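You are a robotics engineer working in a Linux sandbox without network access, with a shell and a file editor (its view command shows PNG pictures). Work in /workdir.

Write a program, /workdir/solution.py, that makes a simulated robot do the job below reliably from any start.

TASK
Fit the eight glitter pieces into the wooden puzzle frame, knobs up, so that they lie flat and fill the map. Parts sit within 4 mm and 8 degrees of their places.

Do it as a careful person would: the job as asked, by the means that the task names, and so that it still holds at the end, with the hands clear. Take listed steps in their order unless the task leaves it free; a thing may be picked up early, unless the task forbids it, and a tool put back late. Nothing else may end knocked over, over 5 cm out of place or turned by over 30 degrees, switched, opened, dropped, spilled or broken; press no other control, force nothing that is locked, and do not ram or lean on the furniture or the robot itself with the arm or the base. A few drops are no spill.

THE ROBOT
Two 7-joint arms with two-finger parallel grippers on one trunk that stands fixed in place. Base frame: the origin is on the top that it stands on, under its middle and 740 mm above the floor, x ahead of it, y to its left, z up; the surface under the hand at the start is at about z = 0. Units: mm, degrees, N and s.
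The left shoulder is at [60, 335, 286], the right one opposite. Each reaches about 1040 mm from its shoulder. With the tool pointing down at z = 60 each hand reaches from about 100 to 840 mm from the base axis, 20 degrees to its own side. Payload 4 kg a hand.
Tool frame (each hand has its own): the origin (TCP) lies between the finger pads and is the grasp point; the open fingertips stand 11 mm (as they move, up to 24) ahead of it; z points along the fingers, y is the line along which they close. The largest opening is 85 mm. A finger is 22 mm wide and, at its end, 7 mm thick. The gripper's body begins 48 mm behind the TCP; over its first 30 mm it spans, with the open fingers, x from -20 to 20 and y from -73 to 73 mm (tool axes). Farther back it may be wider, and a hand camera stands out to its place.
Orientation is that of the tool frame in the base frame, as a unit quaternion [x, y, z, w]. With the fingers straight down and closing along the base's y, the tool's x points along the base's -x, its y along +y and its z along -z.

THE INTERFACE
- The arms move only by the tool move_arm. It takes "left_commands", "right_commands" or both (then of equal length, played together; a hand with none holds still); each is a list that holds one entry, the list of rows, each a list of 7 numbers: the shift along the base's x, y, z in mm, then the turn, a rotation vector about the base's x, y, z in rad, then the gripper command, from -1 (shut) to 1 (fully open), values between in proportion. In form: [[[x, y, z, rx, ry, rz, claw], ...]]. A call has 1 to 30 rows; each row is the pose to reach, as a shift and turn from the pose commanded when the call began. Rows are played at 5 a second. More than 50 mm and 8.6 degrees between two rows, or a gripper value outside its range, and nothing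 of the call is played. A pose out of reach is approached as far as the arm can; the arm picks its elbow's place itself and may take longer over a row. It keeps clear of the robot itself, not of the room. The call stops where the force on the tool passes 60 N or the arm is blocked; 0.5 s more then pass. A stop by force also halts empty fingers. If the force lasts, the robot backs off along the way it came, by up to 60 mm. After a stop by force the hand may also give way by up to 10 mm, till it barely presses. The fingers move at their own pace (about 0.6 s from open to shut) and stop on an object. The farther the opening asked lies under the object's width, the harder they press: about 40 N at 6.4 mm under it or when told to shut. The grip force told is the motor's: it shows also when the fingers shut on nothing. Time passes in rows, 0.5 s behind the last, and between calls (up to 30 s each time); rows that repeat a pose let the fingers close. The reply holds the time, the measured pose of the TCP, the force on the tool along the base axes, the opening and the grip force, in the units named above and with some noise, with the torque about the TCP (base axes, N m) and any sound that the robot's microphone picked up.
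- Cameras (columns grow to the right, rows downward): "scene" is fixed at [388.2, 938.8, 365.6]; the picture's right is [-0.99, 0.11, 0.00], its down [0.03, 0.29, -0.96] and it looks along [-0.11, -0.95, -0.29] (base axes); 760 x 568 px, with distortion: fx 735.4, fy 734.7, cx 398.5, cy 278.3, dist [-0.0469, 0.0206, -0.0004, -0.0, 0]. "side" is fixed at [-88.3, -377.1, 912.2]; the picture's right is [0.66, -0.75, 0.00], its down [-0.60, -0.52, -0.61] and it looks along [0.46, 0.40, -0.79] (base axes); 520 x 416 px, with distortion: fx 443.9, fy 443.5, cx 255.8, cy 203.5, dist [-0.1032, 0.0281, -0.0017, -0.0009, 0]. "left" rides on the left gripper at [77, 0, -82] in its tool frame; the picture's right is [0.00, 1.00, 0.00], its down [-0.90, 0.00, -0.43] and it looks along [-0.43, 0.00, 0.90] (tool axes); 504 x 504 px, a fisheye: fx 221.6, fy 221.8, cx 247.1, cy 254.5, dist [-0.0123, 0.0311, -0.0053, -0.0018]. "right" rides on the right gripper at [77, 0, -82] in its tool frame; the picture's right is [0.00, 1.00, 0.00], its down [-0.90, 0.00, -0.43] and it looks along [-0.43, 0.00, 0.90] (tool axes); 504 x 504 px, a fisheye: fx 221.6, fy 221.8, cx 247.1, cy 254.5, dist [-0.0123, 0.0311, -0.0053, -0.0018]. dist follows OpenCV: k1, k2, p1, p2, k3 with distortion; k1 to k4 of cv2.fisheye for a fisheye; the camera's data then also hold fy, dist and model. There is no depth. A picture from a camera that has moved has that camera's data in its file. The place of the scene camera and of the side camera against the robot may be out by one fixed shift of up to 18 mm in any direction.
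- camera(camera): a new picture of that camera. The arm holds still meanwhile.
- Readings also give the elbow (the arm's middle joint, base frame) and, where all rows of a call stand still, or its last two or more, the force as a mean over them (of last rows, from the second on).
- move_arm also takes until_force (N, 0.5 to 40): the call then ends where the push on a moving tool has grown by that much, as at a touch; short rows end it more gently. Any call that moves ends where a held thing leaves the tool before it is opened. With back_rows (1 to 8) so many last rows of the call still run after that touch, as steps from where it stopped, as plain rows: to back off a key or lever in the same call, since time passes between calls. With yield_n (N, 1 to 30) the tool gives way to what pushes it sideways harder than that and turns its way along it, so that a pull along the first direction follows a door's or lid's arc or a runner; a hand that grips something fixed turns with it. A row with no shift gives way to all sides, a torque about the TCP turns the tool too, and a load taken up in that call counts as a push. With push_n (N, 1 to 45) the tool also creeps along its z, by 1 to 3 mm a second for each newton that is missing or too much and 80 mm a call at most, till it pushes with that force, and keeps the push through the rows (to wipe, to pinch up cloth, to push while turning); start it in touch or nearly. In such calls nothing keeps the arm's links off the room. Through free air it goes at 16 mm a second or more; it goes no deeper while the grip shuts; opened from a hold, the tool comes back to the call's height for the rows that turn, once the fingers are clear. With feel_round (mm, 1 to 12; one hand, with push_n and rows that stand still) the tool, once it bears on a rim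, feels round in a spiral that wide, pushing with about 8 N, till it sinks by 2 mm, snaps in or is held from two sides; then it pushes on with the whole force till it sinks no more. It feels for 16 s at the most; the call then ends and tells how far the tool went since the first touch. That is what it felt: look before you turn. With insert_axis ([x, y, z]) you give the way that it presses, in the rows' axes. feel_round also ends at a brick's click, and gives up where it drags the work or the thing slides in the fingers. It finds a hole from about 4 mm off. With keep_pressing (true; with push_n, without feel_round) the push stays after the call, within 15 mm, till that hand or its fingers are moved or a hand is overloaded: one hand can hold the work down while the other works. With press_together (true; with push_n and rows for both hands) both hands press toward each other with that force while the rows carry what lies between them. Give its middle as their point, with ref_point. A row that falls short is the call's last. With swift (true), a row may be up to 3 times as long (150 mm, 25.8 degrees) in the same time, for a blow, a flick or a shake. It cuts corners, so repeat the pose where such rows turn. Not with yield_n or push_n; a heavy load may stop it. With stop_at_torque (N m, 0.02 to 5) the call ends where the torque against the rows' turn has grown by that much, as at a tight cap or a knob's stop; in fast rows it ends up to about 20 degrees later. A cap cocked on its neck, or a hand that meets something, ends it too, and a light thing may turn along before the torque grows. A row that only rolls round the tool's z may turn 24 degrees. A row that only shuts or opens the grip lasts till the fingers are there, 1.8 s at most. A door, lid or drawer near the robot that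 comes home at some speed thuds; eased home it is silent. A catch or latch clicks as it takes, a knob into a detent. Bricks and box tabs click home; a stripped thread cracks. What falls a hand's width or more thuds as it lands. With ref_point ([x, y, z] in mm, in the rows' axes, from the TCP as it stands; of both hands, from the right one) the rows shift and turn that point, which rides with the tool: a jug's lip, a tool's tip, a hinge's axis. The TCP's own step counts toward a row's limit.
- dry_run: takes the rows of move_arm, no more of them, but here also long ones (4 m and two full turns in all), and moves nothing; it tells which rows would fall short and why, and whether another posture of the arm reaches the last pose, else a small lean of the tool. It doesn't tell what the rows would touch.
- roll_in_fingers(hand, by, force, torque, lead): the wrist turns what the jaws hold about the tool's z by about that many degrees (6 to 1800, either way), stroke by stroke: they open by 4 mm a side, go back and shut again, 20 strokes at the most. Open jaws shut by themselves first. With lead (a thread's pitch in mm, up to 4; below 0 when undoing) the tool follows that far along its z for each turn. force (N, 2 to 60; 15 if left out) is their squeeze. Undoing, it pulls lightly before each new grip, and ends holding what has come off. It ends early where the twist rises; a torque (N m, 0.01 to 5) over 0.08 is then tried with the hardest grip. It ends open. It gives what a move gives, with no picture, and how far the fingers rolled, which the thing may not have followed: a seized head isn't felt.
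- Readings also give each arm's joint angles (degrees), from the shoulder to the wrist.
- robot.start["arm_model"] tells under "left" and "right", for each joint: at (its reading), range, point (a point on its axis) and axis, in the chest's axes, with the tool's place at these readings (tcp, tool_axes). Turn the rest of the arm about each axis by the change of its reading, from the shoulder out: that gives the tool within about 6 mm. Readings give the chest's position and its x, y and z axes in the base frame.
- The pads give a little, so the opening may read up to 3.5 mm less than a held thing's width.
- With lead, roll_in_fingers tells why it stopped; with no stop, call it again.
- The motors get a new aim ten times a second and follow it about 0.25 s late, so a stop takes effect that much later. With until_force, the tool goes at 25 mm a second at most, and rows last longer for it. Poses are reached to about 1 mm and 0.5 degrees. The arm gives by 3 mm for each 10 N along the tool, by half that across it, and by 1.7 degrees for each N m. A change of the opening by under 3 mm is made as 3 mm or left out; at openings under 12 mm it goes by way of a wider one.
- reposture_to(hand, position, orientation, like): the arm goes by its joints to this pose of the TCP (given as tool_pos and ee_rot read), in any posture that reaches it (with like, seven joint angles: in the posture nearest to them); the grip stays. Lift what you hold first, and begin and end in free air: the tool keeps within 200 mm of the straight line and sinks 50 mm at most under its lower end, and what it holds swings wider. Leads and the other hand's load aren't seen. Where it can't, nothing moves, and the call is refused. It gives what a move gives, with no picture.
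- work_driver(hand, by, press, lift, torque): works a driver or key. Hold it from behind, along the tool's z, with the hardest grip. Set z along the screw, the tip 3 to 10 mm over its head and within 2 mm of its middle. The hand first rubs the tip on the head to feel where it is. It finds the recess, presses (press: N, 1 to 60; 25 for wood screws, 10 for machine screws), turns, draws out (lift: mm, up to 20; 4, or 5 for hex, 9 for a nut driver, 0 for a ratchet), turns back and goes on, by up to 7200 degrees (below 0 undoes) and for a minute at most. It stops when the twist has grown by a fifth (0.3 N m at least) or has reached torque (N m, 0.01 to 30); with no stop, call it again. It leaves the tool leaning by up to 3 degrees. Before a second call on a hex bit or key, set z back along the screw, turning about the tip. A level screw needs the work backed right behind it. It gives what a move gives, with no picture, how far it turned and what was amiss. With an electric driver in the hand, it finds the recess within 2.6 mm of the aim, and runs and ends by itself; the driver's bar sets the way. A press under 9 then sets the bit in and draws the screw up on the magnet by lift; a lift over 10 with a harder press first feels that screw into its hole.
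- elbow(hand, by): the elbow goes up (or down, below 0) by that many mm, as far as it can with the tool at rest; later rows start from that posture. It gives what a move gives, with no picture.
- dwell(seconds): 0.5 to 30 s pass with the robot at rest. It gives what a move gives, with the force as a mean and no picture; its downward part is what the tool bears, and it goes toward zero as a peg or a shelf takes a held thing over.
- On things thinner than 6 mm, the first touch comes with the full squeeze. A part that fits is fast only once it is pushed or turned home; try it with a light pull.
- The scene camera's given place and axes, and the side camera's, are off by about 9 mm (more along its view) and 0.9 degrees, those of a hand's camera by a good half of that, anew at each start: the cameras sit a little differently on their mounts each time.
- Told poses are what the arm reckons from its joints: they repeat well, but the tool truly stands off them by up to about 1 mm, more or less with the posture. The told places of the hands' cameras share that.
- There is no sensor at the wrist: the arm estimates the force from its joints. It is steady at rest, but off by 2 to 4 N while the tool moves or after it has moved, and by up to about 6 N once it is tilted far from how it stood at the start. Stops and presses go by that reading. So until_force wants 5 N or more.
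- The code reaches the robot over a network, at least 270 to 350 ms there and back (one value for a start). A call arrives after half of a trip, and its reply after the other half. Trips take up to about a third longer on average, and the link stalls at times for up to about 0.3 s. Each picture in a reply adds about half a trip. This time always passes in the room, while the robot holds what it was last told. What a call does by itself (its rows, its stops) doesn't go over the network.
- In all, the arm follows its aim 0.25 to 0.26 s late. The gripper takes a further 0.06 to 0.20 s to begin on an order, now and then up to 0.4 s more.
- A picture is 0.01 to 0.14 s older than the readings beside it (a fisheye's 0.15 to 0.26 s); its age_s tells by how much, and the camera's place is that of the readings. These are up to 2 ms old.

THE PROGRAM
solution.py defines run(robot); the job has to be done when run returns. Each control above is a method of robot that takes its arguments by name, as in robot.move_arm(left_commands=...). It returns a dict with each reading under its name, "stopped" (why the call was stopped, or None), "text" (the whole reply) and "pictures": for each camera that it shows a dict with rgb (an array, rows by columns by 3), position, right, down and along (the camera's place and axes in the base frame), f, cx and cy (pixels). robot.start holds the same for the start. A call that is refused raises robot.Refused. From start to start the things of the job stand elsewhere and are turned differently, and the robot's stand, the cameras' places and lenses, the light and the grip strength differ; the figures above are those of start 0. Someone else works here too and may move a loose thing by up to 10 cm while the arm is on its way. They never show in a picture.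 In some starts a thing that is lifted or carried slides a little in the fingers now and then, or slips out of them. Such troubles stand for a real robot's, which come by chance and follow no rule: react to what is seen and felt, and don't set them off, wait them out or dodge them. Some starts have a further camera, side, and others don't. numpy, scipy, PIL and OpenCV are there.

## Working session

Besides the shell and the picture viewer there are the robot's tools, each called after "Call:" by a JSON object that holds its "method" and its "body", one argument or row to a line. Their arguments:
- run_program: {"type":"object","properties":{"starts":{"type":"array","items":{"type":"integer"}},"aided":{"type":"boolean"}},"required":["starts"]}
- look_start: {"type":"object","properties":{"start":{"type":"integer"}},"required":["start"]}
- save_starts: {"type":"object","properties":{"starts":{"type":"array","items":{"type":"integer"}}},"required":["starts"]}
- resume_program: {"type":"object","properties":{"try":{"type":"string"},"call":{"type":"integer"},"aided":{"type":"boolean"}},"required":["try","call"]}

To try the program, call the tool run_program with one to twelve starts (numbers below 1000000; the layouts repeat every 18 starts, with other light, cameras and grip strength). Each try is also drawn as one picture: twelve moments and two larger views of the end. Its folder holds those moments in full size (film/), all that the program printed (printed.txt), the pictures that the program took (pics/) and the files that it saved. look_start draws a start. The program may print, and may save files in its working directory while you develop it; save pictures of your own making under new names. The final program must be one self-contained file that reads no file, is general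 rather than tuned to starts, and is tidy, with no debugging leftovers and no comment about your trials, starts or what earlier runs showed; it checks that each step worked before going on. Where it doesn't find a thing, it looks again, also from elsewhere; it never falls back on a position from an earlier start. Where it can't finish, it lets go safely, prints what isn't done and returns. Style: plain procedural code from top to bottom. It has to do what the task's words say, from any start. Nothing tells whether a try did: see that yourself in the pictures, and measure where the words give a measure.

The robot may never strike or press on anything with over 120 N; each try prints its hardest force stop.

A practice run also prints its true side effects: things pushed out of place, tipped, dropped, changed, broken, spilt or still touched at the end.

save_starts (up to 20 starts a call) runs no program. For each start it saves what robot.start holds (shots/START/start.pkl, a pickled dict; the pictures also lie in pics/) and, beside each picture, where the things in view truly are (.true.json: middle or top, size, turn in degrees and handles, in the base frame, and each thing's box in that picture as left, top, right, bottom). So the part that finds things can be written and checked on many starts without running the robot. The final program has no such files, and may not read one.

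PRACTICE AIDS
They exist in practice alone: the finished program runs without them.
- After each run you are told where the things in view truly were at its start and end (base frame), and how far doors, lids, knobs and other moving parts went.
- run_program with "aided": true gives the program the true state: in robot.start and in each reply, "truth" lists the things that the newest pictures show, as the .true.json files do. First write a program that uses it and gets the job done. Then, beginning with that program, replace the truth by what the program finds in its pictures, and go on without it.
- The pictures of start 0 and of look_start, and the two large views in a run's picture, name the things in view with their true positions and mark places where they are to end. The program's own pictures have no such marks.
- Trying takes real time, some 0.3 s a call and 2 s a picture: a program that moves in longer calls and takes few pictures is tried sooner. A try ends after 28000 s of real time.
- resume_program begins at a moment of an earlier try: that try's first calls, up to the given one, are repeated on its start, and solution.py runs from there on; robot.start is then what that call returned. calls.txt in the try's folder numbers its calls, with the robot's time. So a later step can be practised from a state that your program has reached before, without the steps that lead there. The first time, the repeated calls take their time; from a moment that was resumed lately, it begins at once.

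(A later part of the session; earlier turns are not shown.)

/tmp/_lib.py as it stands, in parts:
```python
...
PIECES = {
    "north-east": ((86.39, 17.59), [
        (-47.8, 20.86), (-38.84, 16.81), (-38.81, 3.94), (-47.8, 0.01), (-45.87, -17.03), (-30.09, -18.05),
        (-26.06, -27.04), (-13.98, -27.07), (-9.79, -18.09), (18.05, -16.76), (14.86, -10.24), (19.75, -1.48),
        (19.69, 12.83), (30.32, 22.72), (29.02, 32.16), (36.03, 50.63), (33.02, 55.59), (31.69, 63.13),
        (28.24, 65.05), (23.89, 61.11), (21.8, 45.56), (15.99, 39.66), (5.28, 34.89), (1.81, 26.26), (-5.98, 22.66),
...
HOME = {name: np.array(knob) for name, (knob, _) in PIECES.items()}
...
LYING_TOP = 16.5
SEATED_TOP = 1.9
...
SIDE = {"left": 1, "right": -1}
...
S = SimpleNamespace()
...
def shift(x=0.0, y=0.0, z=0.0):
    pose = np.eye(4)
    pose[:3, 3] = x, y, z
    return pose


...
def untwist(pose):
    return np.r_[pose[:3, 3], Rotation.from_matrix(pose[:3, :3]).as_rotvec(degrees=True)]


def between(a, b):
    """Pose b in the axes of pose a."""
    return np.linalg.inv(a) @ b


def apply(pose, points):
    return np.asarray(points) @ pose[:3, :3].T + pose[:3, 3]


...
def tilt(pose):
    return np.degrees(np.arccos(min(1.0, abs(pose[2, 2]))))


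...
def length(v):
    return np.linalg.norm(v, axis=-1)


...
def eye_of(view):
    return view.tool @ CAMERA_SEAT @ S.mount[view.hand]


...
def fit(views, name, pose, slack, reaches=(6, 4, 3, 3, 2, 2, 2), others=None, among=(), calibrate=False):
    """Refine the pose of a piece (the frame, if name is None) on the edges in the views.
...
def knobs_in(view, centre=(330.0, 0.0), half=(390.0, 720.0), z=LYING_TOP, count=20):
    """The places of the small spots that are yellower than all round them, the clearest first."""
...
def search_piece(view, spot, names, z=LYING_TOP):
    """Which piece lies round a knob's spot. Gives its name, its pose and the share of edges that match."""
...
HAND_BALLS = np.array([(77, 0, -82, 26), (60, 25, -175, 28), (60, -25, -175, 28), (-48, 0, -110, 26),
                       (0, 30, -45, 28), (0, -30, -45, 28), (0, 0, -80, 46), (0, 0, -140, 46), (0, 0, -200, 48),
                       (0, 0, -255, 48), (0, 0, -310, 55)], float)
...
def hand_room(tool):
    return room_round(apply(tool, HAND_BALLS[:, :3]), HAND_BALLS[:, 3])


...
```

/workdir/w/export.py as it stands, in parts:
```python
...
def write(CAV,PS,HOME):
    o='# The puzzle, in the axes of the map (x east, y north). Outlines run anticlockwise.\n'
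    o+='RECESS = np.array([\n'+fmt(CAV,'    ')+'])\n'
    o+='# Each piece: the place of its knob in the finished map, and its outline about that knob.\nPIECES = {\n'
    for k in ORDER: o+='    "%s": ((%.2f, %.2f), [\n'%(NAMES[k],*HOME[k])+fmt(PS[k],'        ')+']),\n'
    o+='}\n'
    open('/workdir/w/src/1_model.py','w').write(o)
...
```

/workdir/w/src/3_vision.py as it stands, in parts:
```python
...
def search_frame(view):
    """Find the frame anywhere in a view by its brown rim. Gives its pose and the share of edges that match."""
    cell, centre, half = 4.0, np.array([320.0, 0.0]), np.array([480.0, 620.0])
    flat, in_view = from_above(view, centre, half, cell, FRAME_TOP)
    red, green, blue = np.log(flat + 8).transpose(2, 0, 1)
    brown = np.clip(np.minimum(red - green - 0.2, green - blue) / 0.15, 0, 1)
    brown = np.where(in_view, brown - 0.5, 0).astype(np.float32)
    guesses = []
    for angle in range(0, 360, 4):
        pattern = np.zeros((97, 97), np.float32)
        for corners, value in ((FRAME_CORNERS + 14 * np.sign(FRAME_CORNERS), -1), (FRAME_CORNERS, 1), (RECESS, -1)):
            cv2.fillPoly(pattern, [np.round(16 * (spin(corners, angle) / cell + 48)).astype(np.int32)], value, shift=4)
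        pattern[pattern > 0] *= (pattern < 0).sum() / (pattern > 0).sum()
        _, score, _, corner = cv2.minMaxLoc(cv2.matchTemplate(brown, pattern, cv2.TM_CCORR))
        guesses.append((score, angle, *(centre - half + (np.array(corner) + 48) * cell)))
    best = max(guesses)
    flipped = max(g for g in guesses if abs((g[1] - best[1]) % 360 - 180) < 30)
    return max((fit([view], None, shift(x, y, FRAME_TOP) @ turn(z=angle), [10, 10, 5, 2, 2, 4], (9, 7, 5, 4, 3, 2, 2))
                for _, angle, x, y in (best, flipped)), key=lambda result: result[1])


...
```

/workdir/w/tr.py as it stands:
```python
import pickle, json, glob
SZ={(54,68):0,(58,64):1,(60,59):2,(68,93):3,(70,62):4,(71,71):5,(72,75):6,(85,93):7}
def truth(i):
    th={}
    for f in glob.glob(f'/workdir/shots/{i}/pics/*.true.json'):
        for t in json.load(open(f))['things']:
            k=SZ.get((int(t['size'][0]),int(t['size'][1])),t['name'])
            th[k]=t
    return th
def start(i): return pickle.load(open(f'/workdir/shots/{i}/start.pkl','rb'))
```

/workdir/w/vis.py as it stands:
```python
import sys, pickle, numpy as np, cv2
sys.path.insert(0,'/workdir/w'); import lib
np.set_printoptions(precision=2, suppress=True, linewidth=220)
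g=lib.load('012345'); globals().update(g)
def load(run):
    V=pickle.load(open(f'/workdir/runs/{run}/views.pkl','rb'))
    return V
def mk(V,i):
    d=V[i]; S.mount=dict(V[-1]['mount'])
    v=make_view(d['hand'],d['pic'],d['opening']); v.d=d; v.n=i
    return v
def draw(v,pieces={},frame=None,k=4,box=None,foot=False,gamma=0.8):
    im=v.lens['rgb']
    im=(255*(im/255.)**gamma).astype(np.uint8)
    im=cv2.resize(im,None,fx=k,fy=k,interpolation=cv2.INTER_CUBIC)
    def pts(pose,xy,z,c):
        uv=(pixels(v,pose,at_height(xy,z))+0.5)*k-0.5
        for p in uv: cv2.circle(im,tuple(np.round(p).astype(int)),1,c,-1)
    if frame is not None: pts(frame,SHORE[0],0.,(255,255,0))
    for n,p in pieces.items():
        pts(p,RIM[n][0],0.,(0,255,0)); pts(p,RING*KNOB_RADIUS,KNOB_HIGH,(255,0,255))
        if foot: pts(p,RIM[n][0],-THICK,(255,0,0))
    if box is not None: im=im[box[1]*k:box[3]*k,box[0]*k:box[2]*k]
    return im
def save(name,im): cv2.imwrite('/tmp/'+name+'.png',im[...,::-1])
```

```bash
cd /workdir; F='^ *[0-9]* *\(move\|fit\|seen\)'; grep -B8 -A6 "no way there" runs/010_start21/log.txt | cut -c1-170; echo; grep -B6 -A6 "no way there" runs/010_start24/log.txt | cut -c1-170; echo; grep -B12 -A3 "did not shut" runs/010_start25/log.txt | cut -c1-170; echo; awk '/handle south-east/,/room/' runs/010_start23/log.txt | cut -c1-150 | head -50
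```

```text
 482    fit inspect south-east [47, 48] share 0.98 [ 0.04 -0.02  0.05  0.   -0.   -0.03]
 482    fit fit_piece north-east [47, 48] share 0.98 [-0.19  0.1  -0.02  0.11  0.09  0.26]
 482    fit fit_piece north-east [47, 48] share 0.98 [-0.19  0.1  -0.03  0.14  0.14  0.26]
 482    seen north-east share 0.98 side 0.5 up 0.1
 482    fit inspect north-east [47, 48] share 0.97 [-0.    0.01 -0.01  0.    0.01 -0.02]
 482 seated {'ggulf': [0.8, 0.5, 0.3], 'lakes': [-0.3, -0.0, 0.4], 'seast': [0.5, 0.0, -0.2], 'neast': [-0.2, 0.2, 0.1]}
 482 handle northern plains right direct False -130 lean 0 [251.08 295.74  16.1 ] 2
 492       swing l [354. 330. 561.] [  0.  -8.   0.  68.   0. 105.   0.] [  2.  -8.   2.  68.   0. 105.  -0.]
 492 SETBACK the right arm can't get there: it found no way there; nothing moved
 492 handle northern plains right direct False -120 lean 0 [251.08 295.74  16.1 ] 2
 503       swing r [222. 335. 117.] [  76.   61.    0.   41.   -1.   77. -129.] [  76.   61.    1.   41.   -2.   77. -129.]
 504    fit fit_piece northern plains [49] share 0.88 [ 0.5  -0.89 -1.57 -0.63  0.92 -0.13]
 504    fit fit_piece northern plains [49] share 0.90 [ 0.49 -0.9  -1.59 -0.6   0.86 -0.13]
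 506       move pick_up r [-0.17 -0.22 -0.73 -0.14 -0.24  0.24] [-0.7  0.8  0.5] 
 508       move pick_up r [ 0.45  0.18 -0.15 -0.14  0.01  0.24] [0.6 1.1 1.5] 

 220    fit fit_piece north-east [24, 25] share 0.97 [ 0.25 -0.23 -0.74  0.18  0.2  -0.09]
 220    seen north-east share 0.97 side 0.5 up -0.5
 220    fit inspect north-east [24, 25] share 0.95 [-0.08  0.04 -0.3  -0.04 -0.01  0.01]
 220 seated {'seast': [-0.3, -0.5, 0.1], 'neast': [0.1, 0.5, -0.0]}
 220 handle lakes left direct True -130 lean 0 [ 166.45 -185.19   18.29] 6
 227       swing r [ 354. -330.  561.] [  0.  -8.   0.  68.   0. 105.   0.] [  1.  -8.   1.  68.   0. 105.   0.]
 227 SETBACK the left arm can't get there: it found no way there; nothing moved
 227 handle lakes left direct True -110 lean 0 [ 166.45 -185.19   18.29] 6
 237       swing l [  70. -183.  119.] [  92.   41.    0.   83.    6.   60. -124.] [  92.   41.    1.   84.    5.   60. -123.]
 239    fit fit_piece lakes [26] share 0.56 [ 2.96  1.11  3.84 -2.32  8.92  2.26]
 239    fit fit_piece lakes [26] share 0.90 [ 3.03  3.58 -5.24 -0.87  1.29 -0.77]
 241       move pick_up l [ 0.16 -0.07 -0.15  0.03 -0.36  0.06] [-1.  -0.9 -0.8] 
 242       move pick_up l [ 0.34 -0.23 -0.16 -0.21  0.16 -0.07] [ 0.7  0.6 -0.3] 

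 106    fit calibrate None [7, 8, 9, 10, 11] share 0.99 [-2.78  4.68 -1.83  0.79 -0.11 -0.03]
 106 mount right [-3.37  1.36  2.29  0.34 -0.59 -0.2 ] [213.54 113.57  25.55   1.94  -2.2  -78.59] {'left': array([-0.58, -0.51,  0.05]), 'right': array([ 0.8 ,  0.24, -0
 106 handle north-east right direct True 160 lean 0 [193.9  346.23  10.81] 6
 122       swing r [201. 247. 112.] [79. 47.  0. 71.  7. 60. 13.] [79. 47. -1. 72.  8. 60. 12.]
 123    fit fit_piece north-east [12] share 0.97 [-0.07  1.37  0.98  1.16  0.12 -0.26]
 123    fit fit_piece north-east [12] share 0.97 [-0.08  1.35  0.96  1.25  0.11 -0.29]
 125       move pick_up r [-36.76   0.42  -3.2    0.55  -0.44  -0.3 ] [ 0.2 -2.5  1.3] 
 126       move pick_up r [-36.49   8.59 -41.38   0.54  -0.28  -0.29] [ 0.2 -2.5  1.3] 
 128    fit fit_piece north-east [12, 13] share 0.98 [ 0.2   0.    1.17 -0.28 -0.68  0.04]
 128    fit fit_piece north-east [12, 13] share 0.99 [ 0.19 -0.    1.1  -0.26 -0.69  0.02]
 131       move pick_up r [-26.31   5.56 -32.73   0.54   0.29  -0.28] [ 0.6 -1.5  0.8] 
 132       move pick_up r [-26.3    5.55 -53.13   0.53   0.46  -0.27] [ 0.6 -1.6  1. ] 
 133 SETBACK the fingers did not shut on the knob of the north-east piece
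 137       move clear_hand r [ 1.09  0.52 17.73 -0.   -0.    0.  ] [-0.3 -0.3  0.8] 
 139 handle north-east right direct False 20 lean 8 [194.94 346.69  13.01] 7
 148       swing r [236. 387. 116.] [  76.   69.    0.   24.   -0.   81. -121.] [  77.   69.    3.   23.   -3.   82. -120.]

 196 handle south-east right direct False 180 lean 8 [ 302.75 -203.84   14.33] 41
 208       swing l [354. 330. 561.] [  0.  -8.   0.  68.   0. 105.   0.] [ -1.  -8.  -0.  68.   0. 105.   0.]
 216       swing r [ 400. -239.  110.] [ -18.   37.    0.  119.  -48.   57. -138.] [ -19.   37.   -1.  119.  -48.   56. -138.]
 217    fit fit_piece south-east [20] share 0.22 [-0.33 -0.87 -3.48  2.97  2.38  1.61]
 217    fit fit_piece south-east [20] share 0.21 [ 0.03 -0.51 -3.75  2.35  5.07  1.07]
 217    fit fit_piece south-east [20] share 0.31 [-0.14 -0.03  0.12 -1.42 -1.11  0.95]
 217 SETBACK the south-east piece is not where it was
 224       swing r [ 314. -160.  160.] [  34.   12.    0.  124.    0.   44. -139.] [  32.   12.   -2.  124.    1.   44. -139.]
 243       swing r [ 400. -230.  300.] [ 16.   7.   0. 100.  -0.  73. 149.] [ 14.   7.  -2. 100.   0.  73. 148.]
 244 handle south-east right direct True -110 lean 0 [202.33 172.07  26.86] 7
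 254       swing r [273. 238. 128.] [ 70.  45.   0.  74.   2.  55. 152.] [ 70.  45.  -0.  74.   2.  55. 152.]
 255    fit fit_piece south-east [23] share 0.20 [-1.34 -1.52 -2.2  -1.51 -4.08 -1.55]
 255    fit fit_piece south-east [23] share 0.16 [  0.09  -1.58  -0.99 -10.44  -3.04  -2.55]
 255    fit fit_piece south-east [23] share 0.27 [-0.38 -0.58  3.06 -1.55 -1.22 -0.19]
 255 SETBACK the south-east piece is not where it was
 258       swing r [241. 195. 160.] [ 71.  40.   0.  76.  -0.  64. 139.] [ 71.  40.  -0.  76.   0.  64. 139.]
 264       swing r [ 400. -230.  300.] [ 16.   7.   0. 100.  -0.  73. 149.] [ 20.   7.   5. 100.  -1.  73. 150.]
 276       swing r [ 354. -330.  561.] [  0.  -8.   0.  68.   0. 105.   0.] [  0.  -8.   1.  68.   0. 105.   0.]
 285       swing l [400. 230. 300.] [ 16.   7.   0. 100.  -0.  73. 149.] [ 14.   7.  -2. 100.   0.  72. 148.]
 297       swing l [354. 330. 561.] [  0.  -8.   0.  68.   0. 105.   0.] [ -1.  -8.  -0.  68.  -0. 105.   1.]
 304       swing r [400. -60. 220.] [ 38.  22.   0.  96.   0.  62. 127.] [ 37.  22.  -1.  96.   0.  62. 126.]
 316       swing r [ 354. -330.  561.] [  0.  -8.   0.  68.   0. 105.   0.] [  1.  -8.   1.  68.   0. 105.   0.]
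 324       swing l [400.  60. 220.] [ 38.  22.   0.  96.   0.  62. 127.] [ 37.  22.  -2.  96.   1.  62. 126.]
 335       swing l [354. 330. 561.] [  0.  -8.   0.  68.   0. 105.   0.] [  1.  -8.   1.  68.   0. 105.  -0.]
 343       swing r [ 400. -340.  200.] [ -2.  12.   0. 115.  -0.  53. 139.] [ -4.  12.  -2. 114.   0.  53. 139.]
 345 handle south-east right direct True 170 lean 0 [ 535.85 -455.82   16.32] 1
 355       swing r [ 442. -447.  118.] [-17.  26.   0. 112.   1.  41.  43.] [-17.  26.   0. 112.   1.  41.  44.]
 356    fit fit_piece south-east [30] share 0.98 [-0.71  2.31  0.14 -0.33  0.73  0.21]
 356    fit fit_piece south-east [30] share 0.97 [-0.77  2.35  0.01 -0.48  0.27  0.28]
 358       move pick_up r [-0.07 -0.06  0.44  0.05 -0.42 -0.01] [-0.6 -0.6 -1.3] 
 360       move pick_up r [-0.45 -0.46 -0.08 -0.09 -0.34 -0.01] [-0.7  0.9  2.1] 
 361    fit fit_piece south-east [30, 31] share 0.96 [ 0.08  0.37 -0.68 -0.17  0.45  0.13]
 361    fit fit_piece south-east [30, 31] share 0.95 [ 0.1   0.36 -0.75 -0.15  0.39  0.1 ]
 365       move pick_up r [ 0.1  -0.6   0.08  0.06  0.05  0.12] [ 1.1  0.8 -2.7] 
 367       move pick_up r [ 0.08 -0.24 -0.12  0.14  0.19  0.12] [ 0.7 -0.6 -0.7] 
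 371       move pick_up r [ 0.04  0.36  0.   -0.    0.    0.11] [-2.7  0.2 -0.8] 
 372       move pick_up r [ 0.86  0.1  -0.4   0.   -0.    0.  ] [-0.6 -0.8 -2.7] 
 374    held 0.82 0.87 [ 0.27  0.41 -0.03  0.   -0.03  0.36] [ 1.17  0.2  -1.43  0.16 -1.   -0.04] 12.8
 374 room 0.53 [-0.21 -0.11  0.    0.    0.    0.07]
```

```bash
cd /workdir/w; cat > t25.py <<'EOF'
from vis import *
import glob
A={n:[] for n in PIECES}
for run in sorted(glob.glob('/workdir/runs/010_*')):
    run=run.split('/')[-1]; V=load(run)
    if run[-2:] in('29','22'): continue
    vs=[mk(V,len(V)-2),mk(V,len(V)-1)]
    F=V[-1]['frame']; poses={n:F@shift(*HOME[n],SEATED_TOP) for n in PIECES}
    F,s=fit(vs,None,F,[3,3,3,.7,.7,1],(7,5,4,3,2,2),poses)
    row=[]
    for n in PIECES:
        P=F@shift(*HOME[n],SEATED_TOP)
        p,sh=fit(vs,n,P,[1,1,.15,.1,.1,1.5],(4,3,2,2),among=['frame',*PIECES])
        q,sh2=fit(vs,n,p,[3,3,4,5,5,4],(4,3,3,2,2),among=['frame',*PIECES])
        A[n].append(np.r_[untwist(between(P,p))[[0,1,5]],sh,untwist(between(P,q))[2]]); row.append(A[n][-1])
    look_dir=between(F,eye_of(vs[0]))[:2,2]
    print(run,'%.2f'%s,'look',look_dir,'mean',np.mean(row,0))
for n in PIECES: print('%16s'%n,np.mean(A[n],0),np.std(A[n],0))
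V=load('010_start25'); T=V[13]['tool']; print(T[:3,3],apply(T,HAND_BALLS[:,:3]).round()[[0,1,2,-3,-2,-1]],V[13]['q'],hand_room.__name__)
EOF
python3 t25.py
```

```text
010_start18 0.83 look [-0.44  0.07] mean [ 0.23 -0.03 -0.08  0.72  0.01]
010_start19 1.00 look [-0.31 -0.31] mean [ 0.09  0.45 -0.14  0.94 -0.03]
010_start20 1.00 look [-0.18 -0.38] mean [ 0.39  0.46  0.01  0.95 -0.05]
010_start21 1.00 look [-0.15 -0.39] mean [0.52 0.14 0.05 0.97 0.23]
010_start23 0.99 look [0.42 0.11] mean [0.64 0.78 0.37 0.89 0.83]
010_start24 1.00 look [0.4  0.16] mean [ 0.83 -0.11 -0.05  0.93 -0.18]
010_start25 1.00 look [-0.3  -0.35] mean [ 0.43 -0.45 -0.04  0.96  0.17]
010_start26 1.00 look [-0.24 -0.36] mean [0.22 0.24 0.04 0.97 0.05]
010_start27 0.99 look [-0.29 -0.31] mean [ 0.15  0.23 -0.11  0.92  0.37]
010_start28 1.00 look [0.44 0.07] mean [ 0.47  0.19 -0.01  0.93  0.07]
      north-east [0.16 0.29 0.08 0.95 0.08] [0.33 0.32 0.23 0.08 0.35]
      south-east [ 0.17  0.21 -0.26  0.92  0.26] [0.32 0.43 0.27 0.07 0.38]
           lakes [ 0.24  0.19  0.03  0.92 -0.05] [0.31 0.39 0.13 0.08 0.29]
            gulf [0.56 0.32 0.04 0.88 0.28] [0.39 0.43 0.2  0.09 0.32]
 northern plains [0.61 0.26 0.02 0.86 0.24] [0.36 0.41 0.23 0.08 0.32]
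 southern plains [ 0.81  0.07 -0.02  0.91  0.19] [0.37 0.38 0.3  0.08 0.3 ]
      north-west [0.3  0.2  0.01 0.94 0.13] [0.3  0.34 0.4  0.08 0.48]
      south-west [ 0.31 -0.02  0.12  0.96  0.03] [0.3  0.38 0.38 0.05 0.38]
[195.27 309.67 106.08] [[179. 386. 187.]
 [194. 370. 283.]
 [145. 365. 277.]
 [172. 308. 305.]
 [166. 307. 359.]
 [160. 307. 414.]] [80.6 56.  -1.2 53.9  8.  68.8 11.5] hand_room
```

```bash
cd /workdir/w && cat > ed.py <<'EOF'
class E:
    def __init__(s,p): s.p='/workdir/w/src/'+p; s.s=open(s.p).read()
    def rep(s,a,b):
        assert s.s.count(a)==1,(s.s.count(a),a)
        s.s=s.s.replace(a,b)
    def block(s,start,end,new):
        i=s.s.index(start); j=s.s.index(end,i) if end else len(s.s)
        s.s=s.s[:i]+new+s.s[j:]
    def save(s): open(s.p,'w').write(s.s)
EOF
cat > t26.py <<'EOF'
from vis import *
import glob,time
bad=0;n=0;t=time.time()
for run in sorted(glob.glob('/workdir/runs/010_*')):
    run=run.split('/')[-1]; V=load(run)
    F=[d['frame'] for d in V if d['frame'] is not None][8]
    ids=list(range(13))+[i for i,d in enumerate(V) if d['by'].startswith(('look_from_above/<list','look_from_above/inspect','look_while'))][3::7]
    out=[]
    for i in ids:
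        v=mk(V,i)
        if i<13: S.mount={h:np.eye(4) for h in SIDE}
        p,s=search_frame(v); e=untwist(between(F,p)); ok=length(e[:2])<25 and abs(e[5])<4; n+=1
        if not ok or s<0.6: bad+=1; out.append((i,V[i]['by'][-8:],bool(ok),round(float(s),2)))
    print(run,len(ids),out)
print(bad,n,(time.time()-t)/n)
EOF
python3 - <<'EOF'
from ed import E
e=E('3_vision.py')
e.rep('''    red, green, blue = np.log(flat + 8).transpose(2, 0, 1)
    brown = np.clip(np.minimum(red - green - 0.2, green - blue) / 0.15, 0, 1)
    brown = np.where(in_view, brown - 0.5, 0).astype(np.float32)
''','''    red, green, _ = np.log(flat + 8).transpose(2, 0, 1)
    redder = red - green - np.percentile((red - green)[in_view], 35)
    darker = np.percentile(green[in_view], 65) - green
    brown = np.clip(np.minimum(redder / 0.15, darker / 0.4), 0, 1)
    brown = np.where(in_view, brown - 0.5, 0).astype(np.float32)
''')
e.save()
EOF
python3 t26.py
```

```text
010_start18 18 [(47, '/feel_in', True, 0.59), (60, '/inspect', True, 0.56), (74, '/feel_in', True, 0.56)]
010_start19 18 [(12, '/work_on', False, 0.71), (70, '/inspect', True, 0.56)]
010_start20 18 [(66, 'g/put_in', True, 0.51), (79, '/inspect', True, 0.56)]
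010_start21 19 [(12, '/work_on', False, 0.44), (64, '/inspect', True, 0.54), (96, 'g/put_in', True, 0.44)]
010_start22 18 [(12, '/work_on', False, 0.59), (92, '/feel_in', True, 0.57), (118, '/inspect', True, 0.57)]
010_start23 18 [(84, '/inspect', False, 0.57)]
010_start24 19 []
010_start25 21 [(89, '/feel_in', True, 0.52), (107, 'g/put_in', True, 0.55), (120, '/inspect', False, 0.54)]
010_start26 18 [(12, '/work_on', False, 0.19), (72, '/inspect', True, 0.54)]
010_start27 18 [(66, 'g/put_in', True, 0.56), (80, '/feel_in', True, 0.54)]
010_start28 18 [(54, '/feel_in', True, 0.5)]
010_start29 13 []
22 216 0.2535822159714169
```

```bash
cd /workdir/w && cat > t27.py <<'EOF'
from vis import *
import glob,time,tr,pickle
ID={0:'south-west',1:'northern plains',2:'north-west',3:'gulf',4:'lakes',5:'southern plains',6:'south-east',7:'north-east'}
R=[]
for run in sorted(glob.glob('/workdir/runs/010_*')):
    run=run.split('/')[-1]; V=load(run); st=int(run[9:])
    if st==29: continue
    T={ID[k]:np.array(t['middle']) for k,t in tr.truth(st%18).items() if k in ID}
    S.frame=V[12]['frame']
    for i in (0,6,3,9):
        v=mk(V,i)
        for spot in knobs_in(v):
            d=length(spot-eye_of(v)[:2,3])
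            if d<520:
                n,p,sh,sc=search_piece(v,spot,PIECES,LYING_TOP)
                ok=n in T and length(T[n][:2]-p[:2,3])<28
                real=min(length(t[:2]-spot) for t in T.values())<35
                R.append((st,i,n,ok,real,sh,sc,tilt(p),p[2,3],d,length(p[:2,3]-spot)))
pickle.dump(R,open('/tmp/R2.pkl','wb'))
EOF
time python3 t27.py; python3 - <<'EOF'
import pickle,numpy as np
np.set_printoptions(precision=2,suppress=True,linewidth=200)
R=pickle.load(open('/tmp/R2.pkl','rb'))
for sel,nm in (((0,6),'wide'),((3,9),'low')):
    A=np.array([r[5:] for r in R if r[3] and r[1] in sel]); print(nm,'true',len(A)); print(np.percentile(np.c_[A,A[:,0]+A[:,1]],[0,3,10,50,90,97,100],axis=0))
    print('false passing:')
    for r in R:
        if not r[3] and r[1] in sel and r[5]>0.5 and r[5]+r[6]>0.98: print(r[:5],np.array(r[5:]))
EOF
```

```text
Traceback (most recent call last):
  File "/workdir/w/t27.py", line 8, in <module>
    T={ID[k]:np.array(t['middle']) for k,t in tr.truth(st%18).items() if k in ID}
                      ~^^^^^^^^^^
KeyError: 'middle'

real	0m0.871s
user	0m0.869s
sys	0m0.146s
Traceback (most recent call last):
  File "<stdin>", line 3, in <module>
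FileNotFoundError: [Errno 2] No such file or directory: '/tmp/R2.pkl'
```

```bash
cd /workdir/w && python3 -c "
import tr; print(tr.truth(0)[0])"; K=$(python3 -c "
import tr; print([k for k in tr.truth(0)[0] if 'mid' in k or 'pos' in k][0])"); sed -i "s/t\['middle'\]/t['$K']/" t27.py; python3 t27.py; cat > t28.py <<'EOF'
import pickle,numpy as np
np.set_printoptions(precision=2,suppress=True,linewidth=200)
R=pickle.load(open('/tmp/R2.pkl','rb'))
for sel,nm in (((0,6),'wide'),((3,9),'low')):
    A=np.array([r[5:] for r in R if r[3] and r[1] in sel]); print(nm,'true',len(A)); print(np.percentile(np.c_[A,A[:,0]+A[:,1]],[0,3,10,50,90,97,100],axis=0))
    print('false passing:')
    for r in R:
        if not r[3] and r[1] in sel and r[5]>0.55 and r[5]+r[6]>1.03: print(r[:3],bool(r[4]),np.array(r[5:]))
EOF
python3 t28.py
```

```text
{'name': 'puzzle piece', 'centre': [496.0, 51.0, 21.0], 'size': [54.0, 68.0, 26.0], 'yaw': 18.0, 'tilt': 0, 'foot_top_z': [8.0, 34.0], 'box': [162, 224, 188, 257]}Traceback (most recent call last):
  File "<string>", line 2, in <module>
    import tr; print([k for k in tr.truth(0)[0] if 'mid' in k or 'pos' in k][0])
                     ~~~~~~~~~~~~~~~~~~~~~~~~~~~~~~~~~~~~~~~~~~~~~~~~~~~~~~~^^^
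IndexError: list index out of range
Traceback (most recent call last):
  File "/workdir/w/t27.py", line 8, in <module>
    T={ID[k]:np.array(t['']) for k,t in tr.truth(st%18).items() if k in ID}
                      ~^^^^
KeyError: ''
Traceback (most recent call last):
  File "/workdir/w/t28.py", line 3, in <module>
    R=pickle.load(open('/tmp/R2.pkl','rb'))
                  ~~~~^^^^^^^^^^^^^^^^^^^^
FileNotFoundError: [Errno 2] No such file or directory: '/tmp/R2.pkl'
```

```bash
cd /workdir/w && sed -i "s/t\[''\]/t['centre']/" t27.py; python3 t27.py; python3 t28.py
```

```text
wide true 121
[[  0.4    0.24   0.16  10.99   9.87   0.12   0.66]
 [  0.88   0.39   0.23  12.12  44.64   0.29   1.3 ]
 [  0.91   0.44   0.5   14.09  85.96   0.74   1.36]
 [  0.97   0.53   1.26  16.56 224.08   2.19   1.5 ]
 [  1.     0.63   7.11  18.97 416.63   5.05   1.63]
 [  1.     0.65   9.83  19.77 484.1    7.17   1.64]
 [  1.     0.67  11.27  21.6  513.75  22.3    1.67]]
false passing:
(18, 6, 'south-west') False [  0.72   0.32  16.36  12.97 185.98  12.11]
(19, 0, 'south-west') False [  0.75   0.29   1.07  15.93 329.89  10.56]
(19, 0, 'north-east') False [  0.73   0.41   1.9   13.56 372.45   9.46]
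(19, 6, 'northern plains') False [  0.79   0.31   4.34  12.75 277.95   5.23]
(19, 6, 'south-west') False [  0.81   0.35   6.11  12.22 263.92   8.11]
(20, 0, 'north-west') True [ 0.81  0.33 16.7  29.44 76.38 18.92]
(20, 0, 'north-west') False [  0.81   0.34   7.9   15.1  269.84  14.23]
(20, 0, 'north-west') False [  0.93   0.28   3.42  11.47 402.71  15.07]
(20, 0, 'south-west') True [  0.92   0.37   5.97  24.48 264.22  15.99]
(21, 0, 'north-west') False [  0.77   0.26   8.48  15.01 352.86   7.6 ]
(21, 6, 'south-west') True [  0.72   0.38   4.62  11.41 359.19  10.61]
(22, 6, 'north-west') True [  0.85   0.38  10.01  18.86 432.71  11.14]
(23, 6, 'south-west') False [  1.     0.15  35.36  13.31 481.9   12.01]
(23, 6, 'south-west') True [  0.85   0.27  15.85  19.32 294.92  12.09]
(23, 6, 'north-west') True [  0.71   0.36  20.22  17.44 191.26  12.08]
(25, 0, 'north-east') False [  0.81   0.23   1.05  22.29 353.54  20.22]
(25, 6, 'north-west') False [  1.     0.29   2.74  14.63 427.42  18.25]
(26, 0, 'southern plains') True [  0.76   0.33   7.74  14.23 416.89   7.23]
(27, 0, 'south-west') False [  0.76   0.33   7.92  13.47 343.26   9.93]
(27, 0, 'north-east') False [  0.68   0.44   1.15  16.21 327.88   9.8 ]
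(27, 0, 'south-west') False [  0.78   0.34   2.54  10.2  326.32  15.95]
(27, 6, 'north-west') True [  0.86   0.4    9.49  21.61 438.17  11.27]
(27, 6, 'south-west') False [  0.71   0.37   9.28  20.77 312.19  13.95]
low true 31
[[  0.66   0.31   0.15  10.87 167.     0.62   0.99]
 [  0.79   0.33   0.16  13.18 196.     1.44   1.13]
 [  0.91   0.38   0.18  14.53 228.69   2.     1.29]
 [  0.97   0.51   0.63  16.45 290.38   7.34   1.49]
 [  1.     0.62   1.3   17.55 420.98  14.2    1.62]
 [  1.     0.68   9.89  18.24 439.19  17.93   1.67]
 [  1.     0.71  11.2   20.56 470.44  18.45   1.71]]
false passing:
(18, 9, 'south-west') False [  0.93   0.18  31.94  26.69 341.66  11.34]
(19, 3, 'north-west') False [  0.75   0.36   3.41  17.46 412.94  14.29]
(19, 3, 'north-east') False [ 0.62  0.46  0.84 23.87 86.55 21.23]
(19, 3, 'south-west') False [  0.87   0.26  24.14  23.52 368.81  15.62]
(19, 9, 'north-east') False [  0.56   0.49   2.51  18.97 122.49  12.63]
(20, 9, 'north-west') True [  0.63   0.48   4.19  12.6  167.35  12.73]
(20, 9, 'north-west') False [  0.81   0.29   8.06  17.45 291.47  12.81]
(20, 9, 'south-west') False [  0.93   0.2   34.29  27.49 333.14  13.09]
(20, 9, 'north-west') False [  0.81   0.27   4.55  17.73 274.71  16.59]
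(20, 9, 'south-west') False [  0.95   0.16  33.79  27.05 443.27   9.17]
(20, 9, 'north-east') False [  0.95   0.14  33.91  19.62 467.96  11.24]
(20, 9, 'north-east') False [  0.96   0.16  35.18  14.93 421.2   17.45]
(20, 9, 'north-east') False [  0.96   0.16  35.02  15.92 388.92  13.31]
(20, 9, 'north-east') False [  0.93   0.16  34.49  16.34 372.67  10.61]
(21, 3, 'south-west') False [  0.95   0.18  35.12  25.83 425.43   3.26]
(21, 3, 'south-west') False [  0.9    0.27   2.55  21.39 249.53  16.73]
(21, 3, 'north-west') False [  0.64   0.43   5.48  10.35 112.2   13.22]
(21, 9, 'south-west') False [  0.72   0.33   3.91  16.56 414.64  11.14]
(21, 9, 'north-west') False [  0.63   0.44   1.23  18.77 187.74  16.42]
(21, 9, 'north-east') False [  0.7    0.49   1.94  21.35 123.11  16.9 ]
(22, 9, 'north-west') False [  0.75   0.31   8.58  17.61 176.09   8.26]
(22, 9, 'south-west') False [  0.79   0.34  10.47  12.87 213.39   6.25]
(23, 3, 'south-west') False [  0.87   0.16  19.03  23.63 487.33  12.86]
(23, 3, 'north-west') True [  0.67   0.44   3.3   12.74 275.83   7.53]
(23, 9, 'north-west') False [  0.82   0.32   7.36  15.32 221.02  18.21]
(24, 3, 'north-west') False [  0.84   0.29   2.78  17.9  348.33  15.66]
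(24, 3, 'south-west') False [  0.79   0.26   3.83  16.14 274.63  17.68]
(24, 3, 'north-west') False [  0.67   0.43   1.04  22.44 135.47  21.1 ]
(24, 3, 'north-west') False [  0.77   0.38   3.93  20.25 366.87  13.28]
(24, 3, 'north-east') False [  0.71   0.45   1.06  23.22 116.47  17.59]
(24, 9, 'south-east') False [  0.87   0.17  37.67  16.1  237.54  15.58]
(25, 3, 'south-west') False [  0.91   0.28   4.68  17.94 249.5   16.04]
(25, 3, 'south-west') False [  0.97   0.28   4.91  20.88 336.28  13.64]
(25, 9, 'south-east') False [  0.92   0.15  27.59  22.47 367.81  15.62]
(26, 3, 'south-west') False [  0.82   0.34   9.23  20.37 368.97  13.18]
(26, 3, 'north-west') False [  0.72   0.35  10.24  17.27 356.87  13.55]
(26, 9, 'lakes') True [  0.73   0.5    2.97  16.32 236.17  19.83]
(26, 9, 'north-west') False [  0.69   0.38   3.57  16.28 372.18   8.04]
(26, 9, 'north-west') False [  0.63   0.41   2.42  15.57 391.27   9.88]
(27, 3, 'south-east') False [ 0.63  0.43  8.06 32.16 87.02 19.81]
(27, 3, 'north-east') False [ 0.65  0.48  3.51 26.69 86.7  20.62]
(27, 9, 'south-west') False [ 0.67  0.43  1.44 13.41 89.58  9.42]
(28, 9, 'south-west') True [  0.74   0.33  11.91  18.27 459.77   8.71]
(28, 9, 'north-west') False [  0.83   0.3    5.51  14.51 340.57  12.9 ]
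(28, 9, 'south-west') False [  0.95   0.16  30.37  25.83 437.14   5.6 ]
(28, 9, 'south-west') False [  0.93   0.17  30.89  24.73 404.83   8.58]
```

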